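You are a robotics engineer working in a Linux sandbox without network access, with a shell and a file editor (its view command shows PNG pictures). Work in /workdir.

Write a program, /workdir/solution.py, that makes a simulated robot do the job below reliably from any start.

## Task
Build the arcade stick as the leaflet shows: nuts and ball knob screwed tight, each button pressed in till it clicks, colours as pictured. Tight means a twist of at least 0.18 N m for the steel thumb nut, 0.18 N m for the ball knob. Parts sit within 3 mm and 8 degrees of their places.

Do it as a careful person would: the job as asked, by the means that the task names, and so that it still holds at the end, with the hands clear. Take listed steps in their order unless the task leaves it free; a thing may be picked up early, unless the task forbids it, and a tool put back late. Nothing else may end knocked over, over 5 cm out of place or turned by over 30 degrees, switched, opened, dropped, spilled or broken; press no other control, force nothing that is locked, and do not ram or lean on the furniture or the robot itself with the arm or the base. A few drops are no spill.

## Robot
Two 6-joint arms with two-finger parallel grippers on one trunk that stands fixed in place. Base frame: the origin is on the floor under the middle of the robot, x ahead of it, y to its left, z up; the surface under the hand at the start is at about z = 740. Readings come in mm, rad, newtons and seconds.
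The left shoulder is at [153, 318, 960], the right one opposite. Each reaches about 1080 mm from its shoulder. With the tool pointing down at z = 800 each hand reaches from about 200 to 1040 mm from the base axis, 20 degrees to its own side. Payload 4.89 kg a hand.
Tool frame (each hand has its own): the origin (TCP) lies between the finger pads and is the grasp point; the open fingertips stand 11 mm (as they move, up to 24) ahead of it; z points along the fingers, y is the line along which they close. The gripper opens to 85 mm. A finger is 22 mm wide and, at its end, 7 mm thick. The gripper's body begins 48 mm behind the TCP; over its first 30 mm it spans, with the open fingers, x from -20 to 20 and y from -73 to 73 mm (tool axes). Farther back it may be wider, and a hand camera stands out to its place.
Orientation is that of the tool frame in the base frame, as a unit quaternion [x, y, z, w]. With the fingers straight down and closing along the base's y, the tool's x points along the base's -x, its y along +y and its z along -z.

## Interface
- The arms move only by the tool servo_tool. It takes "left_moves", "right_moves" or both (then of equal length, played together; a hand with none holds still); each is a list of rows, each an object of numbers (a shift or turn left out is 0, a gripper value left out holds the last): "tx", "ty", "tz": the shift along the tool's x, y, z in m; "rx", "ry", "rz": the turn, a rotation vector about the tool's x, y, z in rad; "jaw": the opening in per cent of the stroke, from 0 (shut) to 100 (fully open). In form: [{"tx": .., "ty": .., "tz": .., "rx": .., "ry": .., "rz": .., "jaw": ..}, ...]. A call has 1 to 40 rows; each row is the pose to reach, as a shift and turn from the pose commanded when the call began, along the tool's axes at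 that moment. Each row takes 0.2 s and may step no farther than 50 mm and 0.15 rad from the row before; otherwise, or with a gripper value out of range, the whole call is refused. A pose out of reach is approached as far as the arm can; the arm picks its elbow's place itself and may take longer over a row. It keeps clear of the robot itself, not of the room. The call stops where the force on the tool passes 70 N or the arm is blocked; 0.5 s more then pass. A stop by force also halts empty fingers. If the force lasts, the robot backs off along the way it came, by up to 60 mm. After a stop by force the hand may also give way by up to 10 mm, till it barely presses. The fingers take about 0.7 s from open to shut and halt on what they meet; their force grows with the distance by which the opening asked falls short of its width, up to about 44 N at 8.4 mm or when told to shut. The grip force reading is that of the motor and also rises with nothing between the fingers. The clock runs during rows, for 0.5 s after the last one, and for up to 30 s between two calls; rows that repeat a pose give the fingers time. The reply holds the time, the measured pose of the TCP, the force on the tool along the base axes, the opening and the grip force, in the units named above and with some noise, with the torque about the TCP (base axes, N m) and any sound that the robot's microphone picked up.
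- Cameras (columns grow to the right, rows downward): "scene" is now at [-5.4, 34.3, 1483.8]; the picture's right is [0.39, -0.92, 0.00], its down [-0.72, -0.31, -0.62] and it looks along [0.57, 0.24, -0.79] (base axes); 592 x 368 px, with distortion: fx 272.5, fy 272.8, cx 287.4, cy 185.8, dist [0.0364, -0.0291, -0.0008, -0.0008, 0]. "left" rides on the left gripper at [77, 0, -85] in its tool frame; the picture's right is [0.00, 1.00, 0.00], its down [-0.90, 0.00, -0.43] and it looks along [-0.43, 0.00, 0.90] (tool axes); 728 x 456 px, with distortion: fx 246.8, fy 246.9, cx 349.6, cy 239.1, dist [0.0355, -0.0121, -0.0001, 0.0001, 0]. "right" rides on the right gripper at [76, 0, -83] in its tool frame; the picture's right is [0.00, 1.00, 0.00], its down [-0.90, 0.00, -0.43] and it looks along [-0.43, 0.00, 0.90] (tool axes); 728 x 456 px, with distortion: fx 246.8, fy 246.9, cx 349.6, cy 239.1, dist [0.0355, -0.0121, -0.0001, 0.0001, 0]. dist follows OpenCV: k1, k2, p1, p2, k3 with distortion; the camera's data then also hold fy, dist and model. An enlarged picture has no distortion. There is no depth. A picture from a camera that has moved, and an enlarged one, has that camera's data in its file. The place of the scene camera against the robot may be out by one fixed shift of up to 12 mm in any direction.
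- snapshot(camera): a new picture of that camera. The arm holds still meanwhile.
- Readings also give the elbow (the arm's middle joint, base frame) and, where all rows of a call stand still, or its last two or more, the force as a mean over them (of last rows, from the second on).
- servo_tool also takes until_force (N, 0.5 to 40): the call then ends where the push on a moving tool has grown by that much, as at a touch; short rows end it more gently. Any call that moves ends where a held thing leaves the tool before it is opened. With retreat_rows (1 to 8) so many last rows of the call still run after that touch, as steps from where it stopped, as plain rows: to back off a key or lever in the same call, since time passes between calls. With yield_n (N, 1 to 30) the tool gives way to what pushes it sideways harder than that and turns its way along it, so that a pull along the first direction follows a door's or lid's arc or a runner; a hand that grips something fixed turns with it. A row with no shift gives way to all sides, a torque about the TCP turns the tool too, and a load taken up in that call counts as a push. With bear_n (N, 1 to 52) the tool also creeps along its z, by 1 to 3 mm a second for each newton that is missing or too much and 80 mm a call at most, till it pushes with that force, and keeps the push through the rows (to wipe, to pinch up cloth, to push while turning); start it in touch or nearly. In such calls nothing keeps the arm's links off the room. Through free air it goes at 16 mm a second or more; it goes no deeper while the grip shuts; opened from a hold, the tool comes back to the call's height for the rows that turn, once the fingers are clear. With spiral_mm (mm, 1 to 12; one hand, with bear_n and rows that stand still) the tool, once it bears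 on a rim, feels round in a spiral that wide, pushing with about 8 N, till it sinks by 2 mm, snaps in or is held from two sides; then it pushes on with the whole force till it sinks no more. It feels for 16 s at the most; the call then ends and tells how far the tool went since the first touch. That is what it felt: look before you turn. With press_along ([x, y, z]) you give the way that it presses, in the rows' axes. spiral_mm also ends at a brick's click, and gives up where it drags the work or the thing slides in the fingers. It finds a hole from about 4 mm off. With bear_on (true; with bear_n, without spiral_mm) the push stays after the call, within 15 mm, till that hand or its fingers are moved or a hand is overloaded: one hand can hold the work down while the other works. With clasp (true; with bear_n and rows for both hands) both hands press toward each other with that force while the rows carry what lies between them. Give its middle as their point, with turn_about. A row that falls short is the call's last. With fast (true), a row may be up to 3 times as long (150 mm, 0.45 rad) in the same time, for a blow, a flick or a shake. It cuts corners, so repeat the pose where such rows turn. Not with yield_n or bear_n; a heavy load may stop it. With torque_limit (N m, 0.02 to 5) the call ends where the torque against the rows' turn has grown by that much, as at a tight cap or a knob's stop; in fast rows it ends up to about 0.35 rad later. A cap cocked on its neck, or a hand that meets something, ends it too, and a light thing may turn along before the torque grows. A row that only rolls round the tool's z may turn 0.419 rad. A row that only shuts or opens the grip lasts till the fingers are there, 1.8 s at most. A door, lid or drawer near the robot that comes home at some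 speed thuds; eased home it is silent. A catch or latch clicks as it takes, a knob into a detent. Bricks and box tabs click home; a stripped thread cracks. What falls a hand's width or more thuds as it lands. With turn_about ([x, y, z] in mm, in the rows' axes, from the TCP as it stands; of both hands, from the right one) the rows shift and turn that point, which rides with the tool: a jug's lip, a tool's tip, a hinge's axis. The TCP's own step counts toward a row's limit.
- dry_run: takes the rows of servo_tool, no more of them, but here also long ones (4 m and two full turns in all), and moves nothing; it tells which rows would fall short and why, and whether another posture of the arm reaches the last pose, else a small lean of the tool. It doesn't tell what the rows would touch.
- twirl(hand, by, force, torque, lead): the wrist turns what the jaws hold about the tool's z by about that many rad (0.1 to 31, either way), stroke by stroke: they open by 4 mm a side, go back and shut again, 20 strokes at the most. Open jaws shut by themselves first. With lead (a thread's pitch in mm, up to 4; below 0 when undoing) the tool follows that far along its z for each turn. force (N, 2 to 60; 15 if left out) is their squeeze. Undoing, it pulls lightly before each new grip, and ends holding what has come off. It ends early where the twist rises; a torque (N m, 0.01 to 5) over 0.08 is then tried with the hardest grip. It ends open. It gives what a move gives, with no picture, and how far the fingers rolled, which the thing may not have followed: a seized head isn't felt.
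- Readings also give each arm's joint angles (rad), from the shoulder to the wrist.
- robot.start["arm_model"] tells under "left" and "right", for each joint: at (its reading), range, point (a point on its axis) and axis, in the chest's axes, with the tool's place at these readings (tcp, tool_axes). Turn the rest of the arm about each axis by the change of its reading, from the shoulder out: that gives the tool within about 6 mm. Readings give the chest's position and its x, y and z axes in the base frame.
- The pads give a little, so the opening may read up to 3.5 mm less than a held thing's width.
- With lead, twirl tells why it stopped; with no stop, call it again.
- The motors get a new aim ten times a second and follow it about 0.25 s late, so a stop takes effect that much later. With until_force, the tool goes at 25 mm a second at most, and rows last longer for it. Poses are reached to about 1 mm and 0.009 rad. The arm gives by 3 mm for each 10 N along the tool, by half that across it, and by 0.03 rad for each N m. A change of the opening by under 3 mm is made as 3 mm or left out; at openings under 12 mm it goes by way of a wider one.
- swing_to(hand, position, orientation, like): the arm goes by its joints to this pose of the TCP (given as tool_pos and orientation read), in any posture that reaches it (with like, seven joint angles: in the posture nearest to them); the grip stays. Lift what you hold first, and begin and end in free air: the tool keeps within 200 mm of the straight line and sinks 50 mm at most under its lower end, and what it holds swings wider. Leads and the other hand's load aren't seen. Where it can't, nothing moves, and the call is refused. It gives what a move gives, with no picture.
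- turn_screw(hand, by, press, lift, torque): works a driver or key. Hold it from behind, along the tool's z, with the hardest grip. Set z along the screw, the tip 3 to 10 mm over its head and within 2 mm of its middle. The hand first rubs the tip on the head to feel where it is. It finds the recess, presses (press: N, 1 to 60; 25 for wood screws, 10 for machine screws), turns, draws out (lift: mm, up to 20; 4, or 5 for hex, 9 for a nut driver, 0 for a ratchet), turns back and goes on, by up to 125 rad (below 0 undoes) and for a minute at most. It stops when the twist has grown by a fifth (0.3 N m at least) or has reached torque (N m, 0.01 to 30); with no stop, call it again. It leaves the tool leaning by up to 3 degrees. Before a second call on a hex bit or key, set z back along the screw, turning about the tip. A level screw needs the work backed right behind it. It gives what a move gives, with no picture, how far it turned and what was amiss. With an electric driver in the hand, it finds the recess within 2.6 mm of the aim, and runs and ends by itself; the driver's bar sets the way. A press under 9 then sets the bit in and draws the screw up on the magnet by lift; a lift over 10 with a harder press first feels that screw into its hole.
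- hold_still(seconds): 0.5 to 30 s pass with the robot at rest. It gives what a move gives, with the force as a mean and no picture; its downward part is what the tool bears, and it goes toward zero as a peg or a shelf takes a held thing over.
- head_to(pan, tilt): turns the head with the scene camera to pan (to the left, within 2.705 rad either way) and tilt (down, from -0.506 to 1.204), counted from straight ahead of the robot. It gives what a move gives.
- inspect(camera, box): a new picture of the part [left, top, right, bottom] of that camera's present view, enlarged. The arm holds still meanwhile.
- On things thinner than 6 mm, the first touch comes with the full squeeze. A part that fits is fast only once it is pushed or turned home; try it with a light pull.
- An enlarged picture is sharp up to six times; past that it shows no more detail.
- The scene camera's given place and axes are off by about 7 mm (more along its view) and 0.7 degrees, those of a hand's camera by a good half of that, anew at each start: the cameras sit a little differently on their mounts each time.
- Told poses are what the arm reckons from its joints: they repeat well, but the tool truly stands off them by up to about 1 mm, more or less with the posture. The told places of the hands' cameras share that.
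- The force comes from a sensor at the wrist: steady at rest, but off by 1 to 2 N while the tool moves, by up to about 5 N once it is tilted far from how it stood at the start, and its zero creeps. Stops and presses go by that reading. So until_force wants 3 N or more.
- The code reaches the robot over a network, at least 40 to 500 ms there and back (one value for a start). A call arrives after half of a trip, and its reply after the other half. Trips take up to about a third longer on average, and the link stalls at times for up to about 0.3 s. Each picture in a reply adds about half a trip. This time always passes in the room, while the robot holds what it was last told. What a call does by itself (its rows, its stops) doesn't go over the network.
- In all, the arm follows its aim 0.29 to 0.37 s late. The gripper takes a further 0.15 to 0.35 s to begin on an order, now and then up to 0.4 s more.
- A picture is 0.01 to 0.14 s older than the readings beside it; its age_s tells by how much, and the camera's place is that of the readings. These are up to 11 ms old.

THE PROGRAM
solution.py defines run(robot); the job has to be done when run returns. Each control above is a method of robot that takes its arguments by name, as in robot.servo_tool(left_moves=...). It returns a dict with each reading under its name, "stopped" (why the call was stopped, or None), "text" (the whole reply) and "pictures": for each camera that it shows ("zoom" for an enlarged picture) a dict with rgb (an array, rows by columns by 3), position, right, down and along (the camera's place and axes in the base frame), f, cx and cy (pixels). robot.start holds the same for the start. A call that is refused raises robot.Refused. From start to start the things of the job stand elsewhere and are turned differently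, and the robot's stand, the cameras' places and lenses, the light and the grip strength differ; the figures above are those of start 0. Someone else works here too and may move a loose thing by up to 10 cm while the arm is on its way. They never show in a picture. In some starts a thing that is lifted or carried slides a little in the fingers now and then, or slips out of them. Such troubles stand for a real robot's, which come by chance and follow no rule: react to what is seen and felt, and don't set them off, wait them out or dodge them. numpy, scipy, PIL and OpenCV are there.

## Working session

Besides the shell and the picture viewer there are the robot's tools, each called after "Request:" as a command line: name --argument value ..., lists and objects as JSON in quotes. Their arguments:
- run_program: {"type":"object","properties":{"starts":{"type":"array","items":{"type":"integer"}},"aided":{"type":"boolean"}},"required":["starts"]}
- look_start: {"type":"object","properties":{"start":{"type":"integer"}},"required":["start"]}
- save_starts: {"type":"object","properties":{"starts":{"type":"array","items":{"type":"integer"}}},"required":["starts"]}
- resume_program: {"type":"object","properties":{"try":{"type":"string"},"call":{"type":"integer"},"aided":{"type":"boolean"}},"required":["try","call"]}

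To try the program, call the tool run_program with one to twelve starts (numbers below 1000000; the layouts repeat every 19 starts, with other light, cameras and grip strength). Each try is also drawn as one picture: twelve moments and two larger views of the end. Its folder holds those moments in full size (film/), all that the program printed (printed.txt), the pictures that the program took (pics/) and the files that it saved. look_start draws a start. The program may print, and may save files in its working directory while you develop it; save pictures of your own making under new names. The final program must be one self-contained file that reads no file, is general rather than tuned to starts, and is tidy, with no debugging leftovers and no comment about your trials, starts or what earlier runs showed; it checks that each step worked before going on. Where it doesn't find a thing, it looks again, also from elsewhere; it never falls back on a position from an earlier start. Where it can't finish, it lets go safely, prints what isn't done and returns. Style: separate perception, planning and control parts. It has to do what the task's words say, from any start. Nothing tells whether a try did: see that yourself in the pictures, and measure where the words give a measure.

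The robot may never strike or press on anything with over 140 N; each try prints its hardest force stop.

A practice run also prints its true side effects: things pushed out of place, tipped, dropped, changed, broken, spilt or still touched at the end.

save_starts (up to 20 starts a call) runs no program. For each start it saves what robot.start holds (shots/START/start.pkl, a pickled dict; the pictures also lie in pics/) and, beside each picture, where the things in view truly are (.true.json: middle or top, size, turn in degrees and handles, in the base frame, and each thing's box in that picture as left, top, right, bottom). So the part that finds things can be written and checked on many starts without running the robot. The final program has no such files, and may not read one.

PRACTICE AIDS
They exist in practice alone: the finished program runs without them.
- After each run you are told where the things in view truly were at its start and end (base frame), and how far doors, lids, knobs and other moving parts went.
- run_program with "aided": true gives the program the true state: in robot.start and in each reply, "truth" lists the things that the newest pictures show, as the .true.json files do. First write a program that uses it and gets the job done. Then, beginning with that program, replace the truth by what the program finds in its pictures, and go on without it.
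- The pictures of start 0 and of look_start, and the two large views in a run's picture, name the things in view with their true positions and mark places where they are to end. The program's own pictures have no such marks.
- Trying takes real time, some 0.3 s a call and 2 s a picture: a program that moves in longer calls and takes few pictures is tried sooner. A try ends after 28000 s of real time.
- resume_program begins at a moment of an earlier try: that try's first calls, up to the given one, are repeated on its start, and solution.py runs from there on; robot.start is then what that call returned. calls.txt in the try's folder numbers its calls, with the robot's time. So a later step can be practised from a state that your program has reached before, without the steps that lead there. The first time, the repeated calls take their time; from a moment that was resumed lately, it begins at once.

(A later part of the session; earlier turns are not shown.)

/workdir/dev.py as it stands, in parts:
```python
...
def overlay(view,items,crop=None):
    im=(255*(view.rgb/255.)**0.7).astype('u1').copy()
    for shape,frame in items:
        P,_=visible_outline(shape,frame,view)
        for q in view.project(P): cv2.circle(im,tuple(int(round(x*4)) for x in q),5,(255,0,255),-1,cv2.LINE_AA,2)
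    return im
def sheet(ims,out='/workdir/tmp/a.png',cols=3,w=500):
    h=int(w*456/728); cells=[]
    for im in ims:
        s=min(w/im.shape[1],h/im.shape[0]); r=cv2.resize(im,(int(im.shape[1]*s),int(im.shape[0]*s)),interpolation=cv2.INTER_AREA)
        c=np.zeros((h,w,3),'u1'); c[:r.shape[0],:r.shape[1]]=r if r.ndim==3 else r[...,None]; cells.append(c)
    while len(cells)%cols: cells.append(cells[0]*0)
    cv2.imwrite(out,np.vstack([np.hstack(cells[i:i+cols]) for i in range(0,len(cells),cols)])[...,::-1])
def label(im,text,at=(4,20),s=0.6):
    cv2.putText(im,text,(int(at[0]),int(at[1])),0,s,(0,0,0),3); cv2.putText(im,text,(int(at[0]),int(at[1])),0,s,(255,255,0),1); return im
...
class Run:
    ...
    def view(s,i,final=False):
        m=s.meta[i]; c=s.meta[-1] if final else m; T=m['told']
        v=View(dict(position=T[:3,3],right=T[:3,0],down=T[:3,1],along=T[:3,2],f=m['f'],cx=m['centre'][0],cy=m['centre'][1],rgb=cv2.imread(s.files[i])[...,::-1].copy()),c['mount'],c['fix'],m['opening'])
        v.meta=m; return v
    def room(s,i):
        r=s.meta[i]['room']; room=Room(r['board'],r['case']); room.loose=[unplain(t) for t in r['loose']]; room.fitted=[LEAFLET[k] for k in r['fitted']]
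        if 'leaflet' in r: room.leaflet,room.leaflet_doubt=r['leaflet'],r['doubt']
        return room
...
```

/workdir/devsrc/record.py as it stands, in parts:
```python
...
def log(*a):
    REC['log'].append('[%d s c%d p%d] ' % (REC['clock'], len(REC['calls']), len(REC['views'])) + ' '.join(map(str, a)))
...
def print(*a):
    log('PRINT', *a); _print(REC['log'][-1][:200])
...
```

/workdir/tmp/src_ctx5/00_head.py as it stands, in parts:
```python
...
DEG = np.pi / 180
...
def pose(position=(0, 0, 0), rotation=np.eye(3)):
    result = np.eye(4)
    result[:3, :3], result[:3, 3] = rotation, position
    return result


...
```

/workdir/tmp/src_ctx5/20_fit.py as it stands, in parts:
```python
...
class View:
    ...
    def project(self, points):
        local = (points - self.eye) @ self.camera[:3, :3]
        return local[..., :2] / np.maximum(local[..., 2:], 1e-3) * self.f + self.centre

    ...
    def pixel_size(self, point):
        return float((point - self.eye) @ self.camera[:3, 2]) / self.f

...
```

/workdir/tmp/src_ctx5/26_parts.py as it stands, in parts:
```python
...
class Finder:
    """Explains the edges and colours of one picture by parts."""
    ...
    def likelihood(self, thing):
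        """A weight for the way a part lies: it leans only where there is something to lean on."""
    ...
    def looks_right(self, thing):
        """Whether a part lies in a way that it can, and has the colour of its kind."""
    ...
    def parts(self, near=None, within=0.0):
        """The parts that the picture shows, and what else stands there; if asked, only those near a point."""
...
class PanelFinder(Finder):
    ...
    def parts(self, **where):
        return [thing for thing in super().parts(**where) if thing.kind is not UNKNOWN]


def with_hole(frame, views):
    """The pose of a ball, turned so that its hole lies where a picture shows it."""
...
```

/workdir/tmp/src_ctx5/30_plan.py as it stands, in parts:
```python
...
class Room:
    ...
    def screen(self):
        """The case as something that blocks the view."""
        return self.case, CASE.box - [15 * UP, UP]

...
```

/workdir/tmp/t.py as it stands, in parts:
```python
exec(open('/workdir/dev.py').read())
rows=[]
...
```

```bash
cd /workdir; sed -n '/===== 5 ball/,$p' runs/013_start3/log.txt | cut -c1-260 | head -50
```

```text
[693 s c193 p45] ===== 5 ball knob
[696 s c195 p46] examine (<ball knob [616.4 543.8 766.7] t0 s0.83 tr0.00> [-0.  0.  1.])  -> (. (<red button [617.4 543.2 766.5] t180 s0.59 tr0.52>))  
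[700 s c197 p47] examine (<red button [591.2  66.4 766.4] t0 s0.83 tr0.00> [-0.  0.  1.])  -> (. (<green button [659.1 -35.7 754.4] t0 s0.83 tr0.84> <red button [592.9  65.8 766.5] t0 s0.91 tr0.91> <white button [628.5 116.1 766.5] t0 s0.84 tr0.86>))  
[703 s c199 p48] examine (<red button [814.6 -55.3 754.4] t0 s0.76 tr0.00> [-0.  0.  1.])  -> (. (<red button [816.5 -55.2 754.4] t0 s0.92 tr0.92> <blue button [776.6  56.9 766.4] t0 s0.79 tr0.80> <white button [723.2   7.4 766.5] t0 s0.85 tr0.76>))  
[706 s c201 p49] examine (<red button [816.5 -55.2 754.4] t0 s0.92 tr0.00> [ 0.2 -0.3  0.9])  -> (. (<blue button [776.3  56.8 766.4] t0 s0.80 tr0.81> <red button [815.9 -55.4 754.6] t0 s0.95 tr0.95>))  
[709 s c203 p50] examine (<red button [592.9  65.8 766.5] t0 s0.91 tr0.00> [ 0.2 -0.3  0.9])  -> (. (<green button [659.4 -36.3 754.5] t0 s0.84 tr0.88> <red button [592.9  65.5 766.4] t0 s0.78 tr0.79> <white button [628.7 115.6 766.5] t0 s0.81 tr0.82>))  
[714 s c205 p51] examine (<red button [617.4 543.2 766.5] t180 s0.59 tr0.00> [ 0.2 -0.3  0.9])  -> (. (<ball knob [617.6 542.7 766.6] t0 s0.76 tr0.77>))  
[733 s c212 p54] find_hole (<ball knob [618.5 539.7 767.6] t74 s0.76 tr0.77> .)  -> None <ball knob [618.5 539.7 767.6] t74 s0.76 tr0.77> 
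[733 s c212 p54] locate (ball knob)  -> (<ball knob [618.5 539.7 767.6] t74 s0.76 tr0.77> .)  cpu 2.9
[733 s c212 p54] pick ([676.2 512.7 859.2] <ball knob [618.5 539.7 767.6] t74 s0.76 tr0.77> <place ball knob -92.00 -5.00>)  -> <grip w34.6 o51 lean24 c1.4 put15>  
[738 s c214 p55] second_look (<ball knob [618.5 539.7 767.6] t74 s0.76 tr0.77> .)  -> <ball knob [617.6 542.3 769.2] t74 s0.75 tr0.77>  
[738 s c214 p55] pick ([630.9 563.8 828.5] <ball knob [617.6 542.3 769.2] t74 s0.75 tr0.77> <place ball knob -92.00 -5.00>)  -> <grip w34.6 o51 lean24 c1.2 put15>  
[743 s c216 p55] feel ([620.4 547.8 783. ] 5)  -> 0.65 at [620.7 548.2 782.5] F[1.1, 2.7, 2.3] w50.8   
[745 s c217 p55] closes_on (34.60)  -> True at [620.8 548.4 782.7] F[1.0, 2.8, 2.6] w34.1   
[747 s c218 p55] take (<ball knob [617.6 542.3 769.2] t74 s0.75 tr0.77> <grip w34.6 o51 lean24 c1.2 put15>)  -> None  
[753 s c220 p55] feel ([465.8 606.5 774.4] 4)  -> 0.53 at [466.3 606.5 774.3] F[1.5, -2.6, -1.2] w34.1   
[755 s c221 p55] feel ([465.8 606.5 765.4] 3) {'step': 1.0} -> 5.21 at [466.2 606.3 770.6] F[1.4, -2.7, -0.5] w34.1 stopped in row 6 (left hand): the force on the tool changed by as much as was asked; the c  
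[758 s c223 p55] put_down (15)  -> None  
[760 s c225 p56] examine (<ball knob [469.8 613.6 757.8] t15 s0.00 tr0.00> [-0.  0.  1.])  -> (. (<ball knob [460.8 592.8 757.2] t142 s0.93 tr0.94>))  
[760 s c225 p56] find_hole (<ball knob [460.8 592.8 757.2] t142 s0.93 tr0.94> .)  -> None <ball knob [460.8 592.8 757.2] t142 s0.93 tr0.94> 
[760 s c225 p56] locate (ball knob)  -> (<ball knob [460.8 592.8 757.2] t142 s0.93 tr0.94> .)  
[760 s c225 p56] pick ([491.9 654.6 892. ] <ball knob [460.8 592.8 757.2] t142 s0.93 tr0.94> <place ball knob -92.00 -5.00>)  -> <grip w34.6 o51 lean22 c0.7 put90>  
[763 s c227 p57] second_look (<ball knob [460.8 592.8 757.2] t142 s0.93 tr0.94> .)  -> <ball knob [460.8 593.  757.3] t142 s0.79 tr0.94>  
[763 s c227 p57] pick ([447.8 571.3 816. ] <ball knob [460.8 593.  757.3] t142 s0.79 tr0.94> <place ball knob -92.00 -5.00>)  -> <grip w34.6 o51 lean22 c0.7 put90>  
[768 s c229 p57] feel ([458.  588.  771.2] 5)  -> 0.26 at [457.9 588.  771. ] F[1.2, -1.7, -0.1] w50.8   
[770 s c230 p57] closes_on (34.60)  -> True at [457.8 587.9 770.9] F[1.0, -1.9, 0.0] w34.1   
[772 s c231 p57] take (<ball knob [460.8 593.  757.3] t142 s0.79 tr0.94> <grip w34.6 o51 lean22 c0.7 put90>)  -> None  
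[778 s c233 p57] feel ([468.9 620.9 775.3] 4)  -> 0.47 at [468.6 620.5 775.3] F[1.2, 3.1, 2.8] w34.1   
[780 s c234 p57] feel ([468.9 620.9 766.3] 3) {'step': 1.0} -> 4.20 at [469.4 620.8 770.5] F[1.1, 3.1, 3.7] w34.1 stopped in row 7 (left hand): the force on the tool changed by as much as was asked; the c  
[783 s c236 p57] put_down (90)  -> None  
[790 s c239 p58] examine (<ball knob [469.9 613.6 757.5] t90 s0.00 tr0.00> [-0.  0.  1.])  -> (. (<ball knob [475.9 599.3 757.2] t143 s0.86 tr0.85>))  
[790 s c239 p58] find_hole (<ball knob [475.9 599.3 757.2] t143 s0.86 tr0.85> .)  -> None <ball knob [475.9 599.3 757.2] t143 s0.86 tr0.85> 
[790 s c239 p58] locate (ball knob)  -> (<ball knob [475.9 599.3 757.2] t143 s0.86 tr0.85> .)  
[790 s c239 p58] pick ([492.3 685.6 875.7] <ball knob [475.9 599.3 757.2] t143 s0.86 tr0.85> <place ball knob -92.00 -5.00>)  -> <grip w34.6 o51 lean23 c0.7 put90>  
[795 s c241 p59] second_look (<ball knob [475.9 599.3 757.2] t143 s0.86 tr0.85> .)  -> <ball knob [475.7 598.2 757.2] t141 s0.63 tr0.85>  
[795 s c241 p59] pick ([472.1 574.5 818.4] <ball knob [475.7 598.2 757.2] t141 s0.63 tr0.85> <place ball knob -92.00 -5.00>)  -> <grip w34.6 o51 lean21 c0.6 put90>  
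[802 s c244 p59] feel ([474.5 592.8 771.3] 5)  -> 0.84 at [475.  593.5 771.1] F[1.0, -2.2, -0.5] w50.8   
[804 s c245 p59] closes_on (34.60)  -> True at [474.9 593.5 771.2] F[0.9, -2.1, -0.2] w33.7   
[806 s c246 p59] take (<ball knob [475.7 598.2 757.2] t141 s0.63 tr0.85> <grip w34.6 o51 lean21 c0.6 put90>)  -> None  
[813 s c248 p59] feel ([464.3 619.9 774.7] 4)  -> 0.16 at [464.3 619.8 774.6] F[1.2, 2.6, 2.1] w33.7   
[815 s c249 p59] feel ([464.3 619.9 765.7] 3) {'step': 1.0} -> 3.10 at [464.2 620.  768.8] F[1.8, 2.9, 2.9] w33.7 stopped in row 9 (left hand): the force on the tool changed by as much as was asked; the c  
[818 s c251 p59] put_down (90)  -> None  
[820 s c253 p60] examine (<ball knob [469.2 613.7 756.5] t90 s0.00 tr0.00> [-0.  0.  1.])  -> (. (<ball knob [480.5 622.3 757.3] t92 s0.84 tr0.85>))  
[820 s c253 p60] find_hole (<ball knob [480.5 622.3 757.3] t92 s0.84 tr0.85> .)  -> None <ball knob [480.5 622.3 757.3] t92 s0.84 tr0.85> 
[820 s c253 p60] locate (ball knob)  -> (<ball knob [480.5 622.3 757.3] t92 s0.84 tr0.85> .)  
[820 s c253 p60] pick ([434.  672.1 879.9] <ball knob [480.5 622.3 757.3] t92 s0.84 tr0.85> <place ball knob -92.00 -5.00>)  -> <grip w34.6 o51 lean42 c1.9 put15>  
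[824 s c255 p61] second_look (<ball knob [480.5 622.3 757.3] t92 s0.84 tr0.85> .)  -> <ball knob [481.1 621.1 757.3] t93 s0.91 tr0.85>  
[824 s c255 p61] pick ([501.6 584.  806.8] <ball knob [481.1 621.1 757.3] t93 s0.91 tr0.85> <place ball knob -92.00 -5.00>)  -> <grip w34.6 o51 lean43 c1.8 put15>  
[830 s c257 p61] feel ([485.4 613.4 769.6] 5)  -> 0.59 at [485.4 613.6 770.2] F[1.0, -3.7, -0.5] w50.8   
[833 s c258 p61] closes_on (34.60)  -> True at [485.4 613.6 770.3] F[0.7, -3.8, -0.5] w34.3   
```

```bash
cd /workdir; cat > tmp/ball.py <<'EOF'
exec(open('/workdir/dev.py').read())
import re
for n in sys.argv[1:]:
    r=Run(n); L=open(f'runs/{n}/log.txt').read().split('\n'); i=next(i for i,l in enumerate(L) if '===== 5' in l); print('==',n)
    for l in L[i:]:
        if '===== 6' in l: break
        m=re.match(r'\[(\d+) s c\d+ p(\d+)\] (\w+)',l)
        if m and m[3] in ('find_hole','second_look','put_down','PRINT','take','set_in','free_up'):
            t=[t for t in r.meta[int(m[2])-1]['truth'] if 'ball' in t['name']]
            s=l.split('->')[-1] if m[3] in('find_hole','second_look') else l[l.index(m[3])+len(m[3]):] if m[3]!='take' else l[l.index('<grip'):]
            print(' ',m[1],m[3],s[:70].replace('ball knob',''),'| true',(t[0]['centre'],t[0]['tilt']) if t and m[3] in('find_hole','second_look') else '')
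EOF
python3 tmp/ball.py 013_start3 013_start17 013_start8 013_start11 013_start6 013_start1 013_start7 013_start10 013_start14 | cut -c1-150
```

```text
== 013_start3
  733 find_hole  None < [618.5 539.7 767.6] t74 s0.76 tr0.77>  | true ([618.0, 543.0, 768.0], 0)
  738 second_look  < [617.6 542.3 769.2] t74 s0.75 tr0.77>   | true ([618.0, 543.0, 768.0], 0)
  747 take <grip w34.6 o51 lean24 c1.2 put15>)  -> None   | true 
  758 put_down  (15)  -> None   | true 
  760 find_hole  None < [460.8 592.8 757.2] t142 s0.93 tr0.94>  | true ([461.0, 592.0, 756.0], 142)
  763 second_look  < [460.8 593.  757.3] t142 s0.79 tr0.94>   | true ([461.0, 592.0, 756.0], 142)
  772 take <grip w34.6 o51 lean22 c0.7 put90>)  -> None   | true 
  783 put_down  (90)  -> None   | true 
  790 find_hole  None < [475.9 599.3 757.2] t143 s0.86 tr0.85>  | true ([477.0, 596.0, 756.0], 142)
  795 second_look  < [475.7 598.2 757.2] t141 s0.63 tr0.85>   | true ([477.0, 596.0, 756.0], 142)
  806 take <grip w34.6 o51 lean21 c0.6 put90>)  -> None   | true 
  818 put_down  (90)  -> None   | true 
  820 find_hole  None < [480.5 622.3 757.3] t92 s0.84 tr0.85>  | true ([483.0, 620.0, 757.0], 93)
  824 second_look  < [481.1 621.1 757.3] t93 s0.91 tr0.85>   | true ([483.0, 620.0, 757.0], 93)
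  834 take <grip w34.6 o51 lean43 c1.8 put15>)  -> None   | true 
  838 put_down  (15) RAISED Trouble('it has left the fingers') | true 
  838 PRINT  : it has left the fingers | true 
  839 free_up  (50)  -> [471.2 614.4 802.1]   | true 
  1130 PRINT  Stopped, since no  was found. | true 
  1130 free_up  ()  -> None   | true 
  1132 PRINT  Not fitted: , white button, white button, white button, blue | true 
  1132 PRINT  end 5 | true 
== 013_start17
  591 find_hole  None < [588.1 842.3 757.1] t115 s0.92 tr0.93>  | true ([588.0, 843.0, 756.0], 116)
  595 second_look  < [588.  842.7 757.2] t115 s0.95 tr0.93>   | true ([588.0, 843.0, 756.0], 116)
  604 take <grip w34.6 o51 lean5 c0.2 put90>)  -> None   | true 
  613 put_down  (90)  -> None   | true 
  615 find_hole  None < [488.4 835.2 756.8] t92 s0.95 tr0.95>  | true ([488.0, 836.0, 757.0], 93)
  618 second_look  < [488.4 834.9 757. ] t92 s0.95 tr0.95>   | true ([488.0, 836.0, 757.0], 93)
  627 take <grip w34.6 o51 lean2 c0.0 put90>)  -> None   | true 
  636 put_down  (90)  -> None   | true 
  638 find_hole  None < [501.3 835.3 757. ] t91 s0.93 tr0.94>  | true ([501.0, 836.0, 757.0], 93)
  641 second_look  < [501.2 835.5 757.1] t92 s0.94 tr0.94>   | true ([501.0, 836.0, 757.0], 93)
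  650 take <grip w34.6 o51 lean2 c0.0 put90>)  -> None   | true 
  659 put_down  (90)  -> None   | true 
  661 find_hole  None < [490.3 835.3 757. ] t92 s0.91 tr0.91>  | true ([490.0, 835.0, 757.0], 93)
  664 second_look  < [490.1 834.8 757. ] t92 s0.94 tr0.91>   | true ([490.0, 835.0, 757.0], 93)
  673 take <grip w34.6 o51 lean2 c0.0 put90>)  -> None   | true 
  682 put_down  (90)  -> None   | true 
  684 find_hole  None < [514.8 835.5 757.1] t92 s0.90 tr0.91>  | true ([514.0, 836.0, 757.0], 93)
  687 second_look  < [514.5 835.4 757.2] t91 s0.94 tr0.91>   | true ([514.0, 836.0, 757.0], 93)
  696 take <grip w34.6 o51 lean1 c0.0 put90>)  -> None   | true 
  705 put_down  (90)  -> None   | true 
  705 PRINT  : it does not stay upright | true 
  705 free_up  (50)  -> None   | true 
  708 find_hole  None < [497.4 834.9 756.9] t92 s0.91 tr0.92>  | true ([497.0, 835.0, 757.0], 93)
  711 second_look  < [497.3 834.3 757. ] t91 s0.95 tr0.92>   | true ([497.0, 835.0, 757.0], 93)
  720 take <grip w34.6 o51 lean1 c0.0 put90>)  -> None   | true 
  729 put_down  (90)  -> None   | true 
  732 find_hole  None < [485.7 834.1 757. ] t93 s0.90 tr0.91>  | true ([485.0, 836.0, 757.0], 93)
  735 second_look  < [485.6 835.1 757.1] t92 s0.94 tr0.91>   | true ([485.0, 836.0, 757.0], 93)
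  743 take <grip w34.6 o51 lean2 c0.0 put90>)  -> None   | true 
  752 put_down  (90)  -> None   | true 
  755 find_hole  None < [493.1 835.  756.9] t92 s0.93 tr0.93>  | true ([493.0, 835.0, 757.0], 93)
  758 second_look  < [492.8 834.8 757. ] t91 s0.94 tr0.93>   | true ([493.0, 835.0, 757.0], 93)
  766 take <grip w34.6 o51 lean1 c0.0 put90>)  -> None   | true 
  776 put_down  (90)  -> None   | true 
  778 find_hole  None < [491.5 834.8 756.9] t91 s0.91 tr0.92>  | true ([491.0, 835.0, 757.0], 93)
  781 second_look  < [491.5 834.6 757.1] t91 s0.95 tr0.92>   | true ([491.0, 835.0, 757.0], 93)
  790 take <grip w34.6 o51 lean1 c0.0 put90>)  -> None   | true 
  799 put_down  (90)  -> None   | true 
  801 find_hole  None < [514.5 835.2 757.1] t92 s0.91 tr0.91>  | true ([514.0, 836.0, 757.0], 93)
  805 second_look  < [514.6 835.7 757.2] t91 s0.94 tr0.91>   | true ([514.0, 836.0, 757.0], 93)
  813 take <grip w34.6 o51 lean1 c0.0 put90>)  -> None   | true 
  822 put_down  (90)  -> None   | true 
  822 PRINT  : it does not stay upright | true 
  822 free_up  (50)  -> None   | true 
  825 find_hole  None < [490.9 834.5 756.9] t92 s0.93 tr0.94>  | true ([490.0, 835.0, 757.0], 93)
  828 second_look  < [490.6 834.6 757.1] t91 s0.95 tr0.94>   | true ([490.0, 835.0, 757.0], 93)
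  837 take <grip w34.6 o51 lean1 c0.0 put90>)  -> None   | true 
  846 put_down  (90)  -> None   | true 
  848 find_hole  None < [497.6 834.1 756.9] t91 s0.95 tr0.95>  | true ([497.0, 834.0, 757.0], 93)
  851 second_look  < [497.5 833.3 757. ] t92 s0.95 tr0.95>   | true ([497.0, 834.0, 757.0], 93)
  860 take <grip w34.6 o51 lean2 c0.0 put90>)  -> None   | true 
  869 put_down  (90)  -> None   | true 
  871 find_hole  None < [492.6 835.8 757. ] t92 s0.91 tr0.92>  | true ([492.0, 836.0, 757.0], 93)
  876 second_look  < [492.4 835.4 757.1] t91 s0.93 tr0.92>   | true ([492.0, 836.0, 757.0], 93)
  885 take <grip w34.6 o51 lean1 c0.0 put90>)  -> None   | true 
  895 put_down  (90)  -> None   | true 
  897 find_hole  None < [498.8 834.4 756.9] t92 s0.90 tr0.91>  | true ([498.0, 836.0, 757.0], 93)
  900 second_look  < [498.8 834.8 757.1] t91 s0.94 tr0.91>   | true ([498.0, 836.0, 757.0], 93)
  909 take <grip w34.6 o51 lean1 c0.0 put90>)  -> None   | true 
  918 put_down  (90)  -> None   | true 
  921 find_hole  None < [492.4 835.6 757. ] t91 s0.91 tr0.91>  | true ([492.0, 836.0, 757.0], 93)
  924 second_look  < [492.3 835.6 757. ] t91 s0.94 tr0.91>   | true ([492.0, 836.0, 757.0], 93)
  933 take <grip w34.6 o51 lean1 c0.0 put90>)  -> None   | true 
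  942 put_down  (90)  -> None   | true 
  942 PRINT  : it does not stay upright | true 
  942 free_up  (50)  -> None   | true 
  944 find_hole  None < [495.  834.7 756.9] t92 s0.92 tr0.92>  | true ([495.0, 835.0, 757.0], 93)
  947 second_look  < [494.9 834.5 757. ] t91 s0.93 tr0.92>   | true ([495.0, 835.0, 757.0], 93)
  956 take <grip w34.6 o51 lean1 c0.0 put90>)  -> None   | true 
  958 put_down  (90) RAISED Trouble('it has left the fingers') | true 
  958 PRINT  : it has left the fingers | true 
  959 free_up  (50)  -> [491.5 834.4 802.5]   | true 
  967 find_hole  None < [478.5 856.7 757.3] t114 s0.96 tr0.97>  | true ([479.0, 855.0, 756.0], 116)
  972 second_look  < [478.7 856.6 757.3] t113 s0.97 tr0.97>   | true ([479.0, 855.0, 756.0], 116)
  981 take <grip w34.6 o51 lean53 c2.6 put15>)  -> None   | true 
  995 put_down  (15)  -> None   | true 
  1012 find_hole  None < [487.4 835.1 753.6] t0 s0.92 tr0.92>  | true ([487.0, 834.0, 756.0], 0)
  1016 second_look  < [487.2 834.7 754.7] t0 s0.94 tr0.92>   | true ([487.0, 834.0, 756.0], 0)
  1024 take <grip w34.6 o51 lean0 c0.0 putNone>)  -> None   | true 
  1041 set_in  (<place  -92.00 -5.00>)  -> <place  -92.33 -5.27>   | true 
== 013_start8
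  592 find_hole  None < [777.3 806.7 757.3] t143 s0.97 tr0.98>  | true ([777.0, 806.0, 756.0], 142)
  597 second_look  < [776.9 806.9 757.2] t142 s0.96 tr0.98>   | true ([777.0, 806.0, 756.0], 142)
  604 take <grip w34.6 o51 lean22 c0.6 put90>)  -> None   | true 
  617 put_down  (90)  -> None   | true 
  618 find_hole  None < [594.4 765.  757.2] t90 s0.94 tr0.95>  | true ([595.0, 765.0, 757.0], 93)
  622 second_look  < [594.8 764.9 757.2] t93 s0.94 tr0.95>   | true ([595.0, 765.0, 757.0], 93)
  630 take <grip w34.6 o51 lean33 c1.8 put15>)  -> None   | true 
  641 put_down  (15)  -> None   | true 
  661 find_hole  None < [589.4 783.4 753.9] t0 s0.94 tr0.95>  | true ([589.0, 783.0, 756.0], 0)
  664 second_look  < [589.7 783.6 754.7] t0 s0.96 tr0.95>   | true ([589.0, 783.0, 756.0], 0)
  672 take <grip w34.6 o51 lean0 c0.0 putNone>)  -> None   | true 
  683 set_in  (<place  -92.00 -5.00>)  -> <place  -92.22 -5.52>   | true 
== 013_start11
  568 find_hole  None < [590.1 899.1 757.4] t163 s0.95 tr0.96>  | true ([590.0, 898.0, 756.0], 163)
  572 second_look  < [590.8 898.5 757.4] t162 s0.90 tr0.96>   | true ([590.0, 898.0, 756.0], 163)
  580 take <grip w34.6 o51 lean32 c1.3 put90>)  -> None   | true 
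  592 put_down  (90)  -> None   | true 
  594 find_hole  None < [490.3 877.9 757. ] t94 s0.92 tr0.93>  | true ([494.0, 877.0, 757.0], 93)
  597 second_look  < [492.3 878.4 757.1] t92 s0.90 tr0.93>   | true ([494.0, 877.0, 757.0], 93)
  606 take <grip w34.6 o51 lean32 c1.8 put15>)  -> None   | true 
  617 put_down  (15)  -> None   | true 
  629 find_hole  None < [484.2 881.5 754. ] t0 s0.95 tr0.96>  | true ([484.0, 881.0, 756.0], 0)
  632 second_look  < [484.  881.6 754.7] t0 s0.97 tr0.96>   | true ([484.0, 881.0, 756.0], 0)
  639 take <grip w34.6 o51 lean0 c0.0 putNone>)  -> None   | true 
  650 set_in  (<place  -92.00 -5.00>)  -> <place  -92.37 -5.02>   | true 
== 013_start6
  711 find_hole  None < [715.7 826.5 752.8] t0 s0.91 tr0.92>  | true ([716.0, 827.0, 756.0], 0)
  716 second_look  < [716.  826.6 754.7] t0 s0.97 tr0.92>   | true ([716.0, 827.0, 756.0], 0)
  726 take <grip w34.6 o51 lean0 c0.0 putNone>)  -> None   | true 
  741 set_in  (<place  -92.00 -5.00>)  -> <place  -92.05 -5.14>   | true 
== 013_start1
  641 find_hole  None < [662.7 787.1 753.6] t0 s0.90 tr0.90>  | true ([662.0, 788.0, 756.0], 0)
  645 second_look  < [663.3 787.  754.7] t0 s0.93 tr0.90>   | true ([662.0, 788.0, 756.0], 0)
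  654 take <grip w34.6 o51 lean0 c0.0 putNone>)  -> None   | true 
  672 set_in  (<place  -92.00 -5.00>)  -> <place  -92.20 -4.84>   | true 
== 013_start7
  582 find_hole  None < [469.6 721.9 753.9] t0 s0.89 tr0.90>  | true ([469.0, 722.0, 756.0], 0)
  585 second_look  < [469.6 721.9 754.7] t0 s0.89 tr0.90>   | true ([469.0, 722.0, 756.0], 0)
  593 take <grip w34.6 o51 lean0 c0.0 putNone>)  -> None   | true 
  606 set_in  (<place  -92.00 -5.00>)  -> <place  -92.16 -5.19>   | true 
== 013_start10
  680 find_hole  None < [593.5 667.1 754. ] t0 s0.89 tr0.90>  | true ([594.0, 667.0, 756.0], 0)
  683 second_look  < [593.2 667.2 754.7] t0 s0.92 tr0.90>   | true ([594.0, 667.0, 756.0], 0)
  691 take <grip w34.6 o51 lean0 c0.0 putNone>)  -> None   | true 
  703 set_in  (<place  -92.00 -5.00>)  -> <place  -92.38 -5.06>   | true 
== 013_start14
  608 find_hole  None < [376.5 519.9 753.9] t0 s0.87 tr0.88>  | true ([377.0, 520.0, 756.0], 0)
  612 second_look  < [376.6 519.3 754.7] t0 s0.93 tr0.88>   | true ([377.0, 520.0, 756.0], 0)
  619 take <grip w34.6 o51 lean0 c0.0 putNone>)  -> None   | true 
  631 set_in  (<place  -92.00 -5.00>)  -> <place  -91.82 -4.82>   | true 
```

```bash
cd /workdir; cat > tmp/t.py <<'EOF'
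exec(open('/workdir/dev.py').read())
r=Run('013_start3'); ims=[]
c=np.array([618,543,766.7])
for i in (45,50,51,52,53,54):
    v=r.view(i); p=v.project(c); k=int(36/v.pixel_size(c))
    ims.append(label(cv2.resize(cv2.getRectSubPix(overlay(v,[]),(int(3.2*k),2*k),tuple(map(float,p))),(640,400),interpolation=cv2.INTER_CUBIC),str(i)))
sheet(ims)
EOF
python3 tmp/t.py; grep -B6 -A1 "did not close" runs/013_start{0,3,14}/log.txt -h | grep -v "examine\|locate\|take (\|free_up\|take_stock" | cut -c1-220
```

```text
[913 s c278 p57] pick ([510.2  14.  887.9] <white button [463.   15.1 752.7] t85 s0.63 tr0.58> <place white button 119.00 66.00>)  -> <grip w23.4 o28 lean47 c4.5 put15>  
[917 s c280 p58] second_look (<white button [463.   15.1 752.7] t85 s0.63 tr0.58> .)  -> <white button [462.8  15.2 752.9] t84 s0.72 tr0.58>  cpu 1.9
[917 s c280 p58] pick ([421.6   3.9 804.9] <white button [462.8  15.2 752.9] t84 s0.72 tr0.58> <place white button 119.00 66.00>)  -> <grip w23.4 o28 lean45 c4.3 put15>  
[924 s c282 p58] feel ([457.9  10.8 770.2] 5)  -> 0.33 at [458.1  10.6 770.1] F[-1.8, -0.3, 0.6] w27.7   
[925 s c283 p58] closes_on (23.40)  -> False at [458.   10.5 770.1] F[-2.0, -0.5, 0.5] w26.3   
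[927 s c284 p58] PRINT white button: the fingers did not close on it as they should
[930 s c285 p58] feel ([423.3   3.  805.2] 20)  -> 0.75 at [423.    3.4 805.8] F[-1.4, 0.0, -0.5] w28.0   
--
[932 s c287 p59] pick ([532.5 -32.9 866. ] <white button [463.5  14.7 752.9] t86 s0.56 tr0.52> <place white button 119.00 66.00>)  -> <grip w23.4 o28 lean48 c4.7 put15>  
[942 s c290 p60] second_look (<white button [463.5  14.7 752.9] t86 s0.56 tr0.52> .)  -> <white button [463.   15.  752.7] t84 s0.67 tr0.52>  
[942 s c290 p60] pick ([421.6   2.5 804.2] <white button [463.   15.  752.7] t84 s0.67 tr0.52> <place white button 119.00 66.00>)  -> <grip w23.4 o28 lean46 c4.4 put15>  
[948 s c292 p60] feel ([457.7  10.7 769.9] 5)  -> 1.00 at [457.9   9.8 769.5] F[-2.0, -0.3, 0.4] w28.0   
[949 s c293 p60] closes_on (23.40)  -> False at [457.8   9.8 769.6] F[-2.3, 0.3, 0.4] w26.9   
[951 s c294 p60] PRINT white button: the fingers did not close on it as they should
[954 s c295 p60] feel ([422.7   2.6 804.4] 20)  -> 1.08 at [422.8   3.5 803.9] F[-1.5, -0.6, -0.3] w28.3   
--
[958 s c297 p61] pick ([444.7  43.6 889.7] <white button [462.9  14.3 752.9] t84 s0.69 tr0.64> <place white button 119.00 66.00>)  -> <grip w23.4 o28 lean20 c4.6 put15>  
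[966 s c300 p62] second_look (<white button [462.9  14.3 752.9] t84 s0.69 tr0.64> .)  -> <white button [462.4  13.5 752.9] t83 s0.76 tr0.64>  
[966 s c300 p62] pick ([448.6  -1.5 818.5] <white button [462.4  13.5 752.9] t83 s0.76 tr0.64> <place white button 119.00 66.00>)  -> <grip w23.4 o31 lean20 c3.7 put15>  
[973 s c302 p62] feel ([460.8   8.8 770.9] 5)  -> 0.66 at [461.1   9.2 771.4] F[-0.9, 0.1, 0.0] w31.1   
[974 s c303 p62] closes_on (23.40)  -> False at [461.    9.3 771.4] F[-1.4, -0.2, 0.1] w26.9   
[975 s c304 p62] PRINT white button: the fingers did not close on it as they should
[978 s c305 p62] feel ([448.5  -2.6 818.3] 20)  -> 0.41 at [448.9  -2.6 818.5] F[-1.0, 0.1, -0.2] w31.6   
--
[980 s c307 p63] pick ([455.6   7.8 893.3] <white button [461.4  13.3 753. ] t83 s0.67 tr0.63> <place white button 119.00 66.00>)  -> <grip w23.4 o31 lean45 c5.8 put15>  
[983 s c309 p64] second_look (<white button [461.4  13.3 753. ] t83 s0.67 tr0.63> .)  -> <white button [461.9  13.4 753. ] t83 s0.72 tr0.63>  cpu 1.3
[983 s c309 p64] pick ([421.2   2.8 805.9] <white button [461.9  13.4 753. ] t83 s0.72 tr0.63> <place white button 119.00 66.00>)  -> <grip w23.4 o31 lean45 c5.7 put15>  
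[989 s c311 p64] feel ([457.    9.2 770.3] 5)  -> 0.47 at [457.4   9.1 770.4] F[-1.9, -0.2, 0.1] w31.6   
[990 s c312 p64] closes_on (23.40)  -> False at [457.4   9.2 770.3] F[-1.9, -0.2, -0.1] w26.3   
[992 s c313 p64] PRINT white button: the fingers did not close on it as they should
[995 s c314 p64] feel ([422.6   2.9 805.8] 20)  -> 1.11 at [422.4   2.2 805. ] F[-1.6, -0.2, -0.5] w31.6   
--
[119 s c52 p21] pick ([476.  706.8 879.1] <thumb nut [524.2 701.5 747.3] t0 s0.80 tr0.80> <place thumb nut -92.00 -51.00>)  -> <grip w25.5 o42 lean0 c0.1 putNone>  
[122 s c54 p22] second_look (<thumb nut [524.2 701.5 747.3] t0 s0.80 tr0.80> .)  -> <thumb nut [524.5 701.5 747.4] t0 s0.72 tr0.80>  
[122 s c54 p22] pick ([524.7 700.8 819.2] <thumb nut [524.5 701.5 747.4] t0 s0.72 tr0.80> <place thumb nut -92.00 -51.00>)  -> <grip w25.5 o42 lean0 c0.1 putNone>  
[128 s c56 p22] feel ([524.5 701.5 768.9] 5)  -> 0.45 at [524.8 701.7 768.6] F[-0.6, 0.4, 0.2] w41.6   
[130 s c57 p22] closes_on (25.50)  -> False at [524.8 701.6 768.5] F[-0.3, 0.3, 0.2] w20.9   
[132 s c58 p22] PRINT thumb nut: the fingers did not close on it as they should
[135 s c59 p22] feel ([524.5 701.5 818.5] 20)  -> 0.74 at [524.7 702.  819. ] F[-0.5, 0.4, -0.6] w41.6   
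--
[302 s c94 p25] pick ([786.6 604.9 892. ] <thumb nut [779.5 651.1 759.3] t0 s0.81 tr0.81> <place thumb nut -92.00 41.00>)  -> <grip w25.5 o42 lean0 c0.1 putNone>  
[304 s c96 p26] second_look (<thumb nut [779.5 651.1 759.3] t0 s0.81 tr0.81> .)  -> <thumb nut [779.6 651.1 759.3] t0 s0.83 tr0.81>  
[304 s c96 p26] pick ([779.2 651.2 830.7] <thumb nut [779.6 651.1 759.3] t0 s0.83 tr0.81> <place thumb nut -92.00 41.00>)  -> <grip w25.5 o42 lean0 c0.1 putNone>  
[309 s c98 p26] feel ([779.6 651.1 780.9] 5)  -> 0.95 at [780.2 651.1 781.6] F[0.2, 0.4, 0.1] w41.6   
[311 s c99 p26] closes_on (25.50)  -> False at [780.2 651.1 781.6] F[0.1, 0.3, 0.4] w20.8   
[312 s c100 p26] PRINT thumb nut: the fingers did not close on it as they should
[316 s c101 p26] feel ([780.7 651.1 831.6] 20)  -> 1.17 at [779.7 651.2 831. ] F[0.2, -0.1, -1.3] w41.6   
```

View /workdir/tmp/a.png

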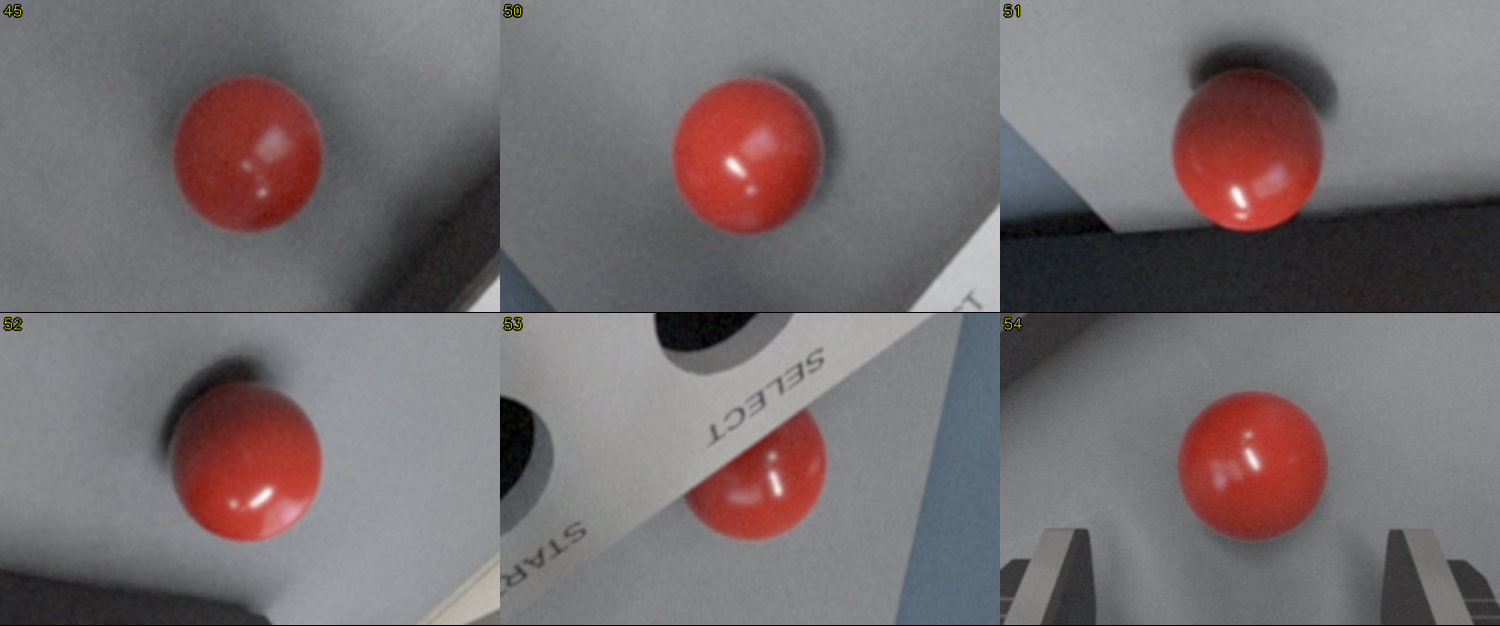

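```bash
cd /workdir; cat > tmp/t.py <<'EOF'
exec(open('/workdir/dev.py').read())
for n,I in (('013_start3',(21,22,23)),('013_start14',(25,26,27))):
    r=Run(n)
    for i in I: print(n,i,r.meta[i]['clock'],r.meta[i]['caller'][-3:],[(t['centre'],t['tilt']) for t in r.meta[i]['truth'] if 'nut' in t['name']])
r=Run('013_start3'); room=r.room(45); v=r.view(45); v.screens=[room.screen()]
_j=Finder.judge
def judge(s,k,f):
    t=_j(s,k,f); print(k.name,t.middle,round(t.tilt/DEG),round(t.score,2),round(t.evidence),s.looks_right(t),s.likelihood(t)); return t
Finder.judge=judge
print(Finder(v,room).parts(np.array([617,543,766.]),20))
v=r.view(53); print(with_hole(pose([618,543,752]),[v]))
EOF
python3 tmp/t.py | cut -c1-200; grep -A12 "\[992 s" runs/013_start0/log.txt | cut -c1-200;  grep -B5 -A1 "not as it was seen" runs/013_start6/log.txt | cut -c1-200
```

```text
013_start3 21 122.4 ['fetch', 'second_look', 'close_view'] [([745.0, 822.0, 747.0], 0), ([525.0, 702.0, 747.0], 0)]
013_start3 22 137.8 ['examine', 'look', 'wide_view'] [([745.0, 822.0, 747.0], 0), ([474.0, 757.0, 747.0], 0)]
013_start3 23 141.5 ['fetch', 'second_look', 'close_view'] [([745.0, 822.0, 747.0], 0), ([474.0, 757.0, 747.0], 0)]
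013_start14 25 304.9 ['fetch', 'second_look', 'close_view'] [([780.0, 651.0, 759.0], 0), ([402.0, 319.0, 805.0], 3)]
013_start14 26 319.2 ['examine', 'look', 'wide_view'] [([723.0, 663.0, 759.0], 0), ([402.0, 319.0, 805.0], 3)]
013_start14 27 322.6 ['examine', 'look', 'wide_view'] [([723.0, 663.0, 759.0], 0), ([402.0, 319.0, 805.0], 3)]
ball knob [617.73 542.45 766.69] 0 0.6 42 True 1.0
red button [618.37 543.61 766.46] 0 0.48 47 True 1.0
red button [617.38 543.15 766.49] 180 0.59 63 True 0.75
red button [617.17 542.62 769.66] 17 0.42 35 True 0.55
red button [619.06 541.91 770.15] 22 0.47 53 True 0.55
red button [616.98 543.85 769.82] 18 0.42 32 True 0.55
red button [618.16 543.4  769.8 ] 14 0.4 28 True 0.55
red button [615.62 543.88 770.41] 25 0.44 44 True 0.55
[Thing(kind=Kind(name='red button', shape=<__main__.Turned object at 0x7fda7d701040>, colour='red', holds=(Hold(width=33.2, height=21.4, depth=7, span=1, endwise=False), Hold(width=29.400000000000002,
       [  0.  ,   1.  ,  -0.  , 543.15],
       [  0.  ,  -0.  ,  -1.  , 780.99],
       [  0.  ,   0.  ,   0.  ,   1.  ]]), score=0.5909743809331219, evidence=47.55529104599697, trust=np.float64(0.5150358566689764))]
[[  0.79  -0.25   0.56 611.31]
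 [ -0.25   0.69   0.68 529.44]
 [ -0.56  -0.68   0.48 762.21]
 [  0.     0.     0.     1.  ]]
[992 s c313 p64] take (<white button [461.9  13.4 753. ] t83 s0.72 tr0.63> <grip w23.4 o31 lean45 c5.7 put15>) RAISED Trouble('the fingers did not close on it as they should')
[992 s c313 p64] PRINT white button: the fingers did not close on it as they should
[995 s c314 p64] feel ([422.6   2.9 805.8] 20)  -> 1.11 at [422.4   2.2 805. ] F[-1.6, -0.2, -0.5] w31.6   
[995 s c314 p64] free_up (0)  -> None  
[995 s c314 p64] take_stock (<place white button 119.00 66.00> None)  -> None  
[997 s c316 p65] examine (<white button [461.9  13.4 753. ] t83 s0.72 tr0.00> [ 0.2 -0.3  0.9])  -> (. (<green button [518.2 -41.7 754.5] t0 s0.90 tr0.68> <blue button [458.   57.1 755.7] t85 s0.64 tr
[997 s c316 p65] locate (white button)  -> (<white button [462.9  13.1 752.8] t86 s0.60 tr0.56> .)  
[997 s c316 p65] pick ([533.4 -34.7 864.7] <white button [462.9  13.1 752.8] t86 s0.60 tr0.56> <place white button 119.00 66.00>)  -> <grip w27.2 o32 lean21 c6.0 put15>  
[1000 s c318 p66] second_look (<white button [462.9  13.1 752.8] t86 s0.60 tr0.56> .)  -> <white button [462.4  13.3 752.9] t84 s0.71 tr0.56>  
[1000 s c318 p66] pick ([440.7  -3.1 819.9] <white button [462.4  13.3 752.9] t84 s0.71 tr0.56> <place white button 119.00 66.00>)  -> <grip w27.2 o32 lean36 c5.9 put15>  
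[1013 s c321 p66] feel ([449.4   9.  772.7] 5)  -> 0.63 at [448.9   9.4 772.8] F[-1.8, -0.4, 0.0] w31.6   
[1014 s c322 p66] closes_on (27.20)  -> True at [448.9   9.4 773. ] F[-1.7, -1.0, 0.7] w27.2   
[1015 s c323 p66] take (<white button [462.4  13.3 752.9] t84 s0.71 tr0.56> <grip w27.2 o32 lean36 c5.9 put15>)  -> None  
[1021 s c325 p66] feel ([403.9 -47.1 781.5] 4)  -> 0.68 at [403.9 -47.3 780.8] F[0.5, 0.9, -0.1] w27.2   
[1213 s c348 p65] bear (25 [ 0. -0. -1.])  -> None at [444.6 372.2 822.8] F[-5.7, -0.2, 22.5] w0.0   
[1216 s c350 p65] ===== 9 blue button
[1219 s c352 p66] examine (<blue button [750.6  75.5 766.5] t0 s0.85 tr0.00> [-0.  0.  1.])  -> (. (<blue button [849.9  80.  766.3] t0 s0.83 tr0.86> <red button [678.5  -3.  766.3] t0 s0.83 tr0.84> <
[1219 s c352 p66] locate (blue button)  -> (<blue button [750.9  75.  766.5] t0 s0.93 tr0.94> .)  
[1219 s c352 p66] pick ([717.  106.5 898.9] <blue button [750.9  75.  766.5] t0 s0.93 tr0.94> <place blue button -4.00 4.00>)  -> <grip w33.2 o49 lean0 c0.1 putNone>  
[1222 s c354 p67] second_look (<blue button [750.9  75.  766.5] t0 s0.93 tr0.94> .) RAISED Trouble('it is not as it was seen')
[1222 s c354 p67] PRINT blue button: it is not as it was seen
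[1222 s c354 p67] free_up (0)  -> None  
```

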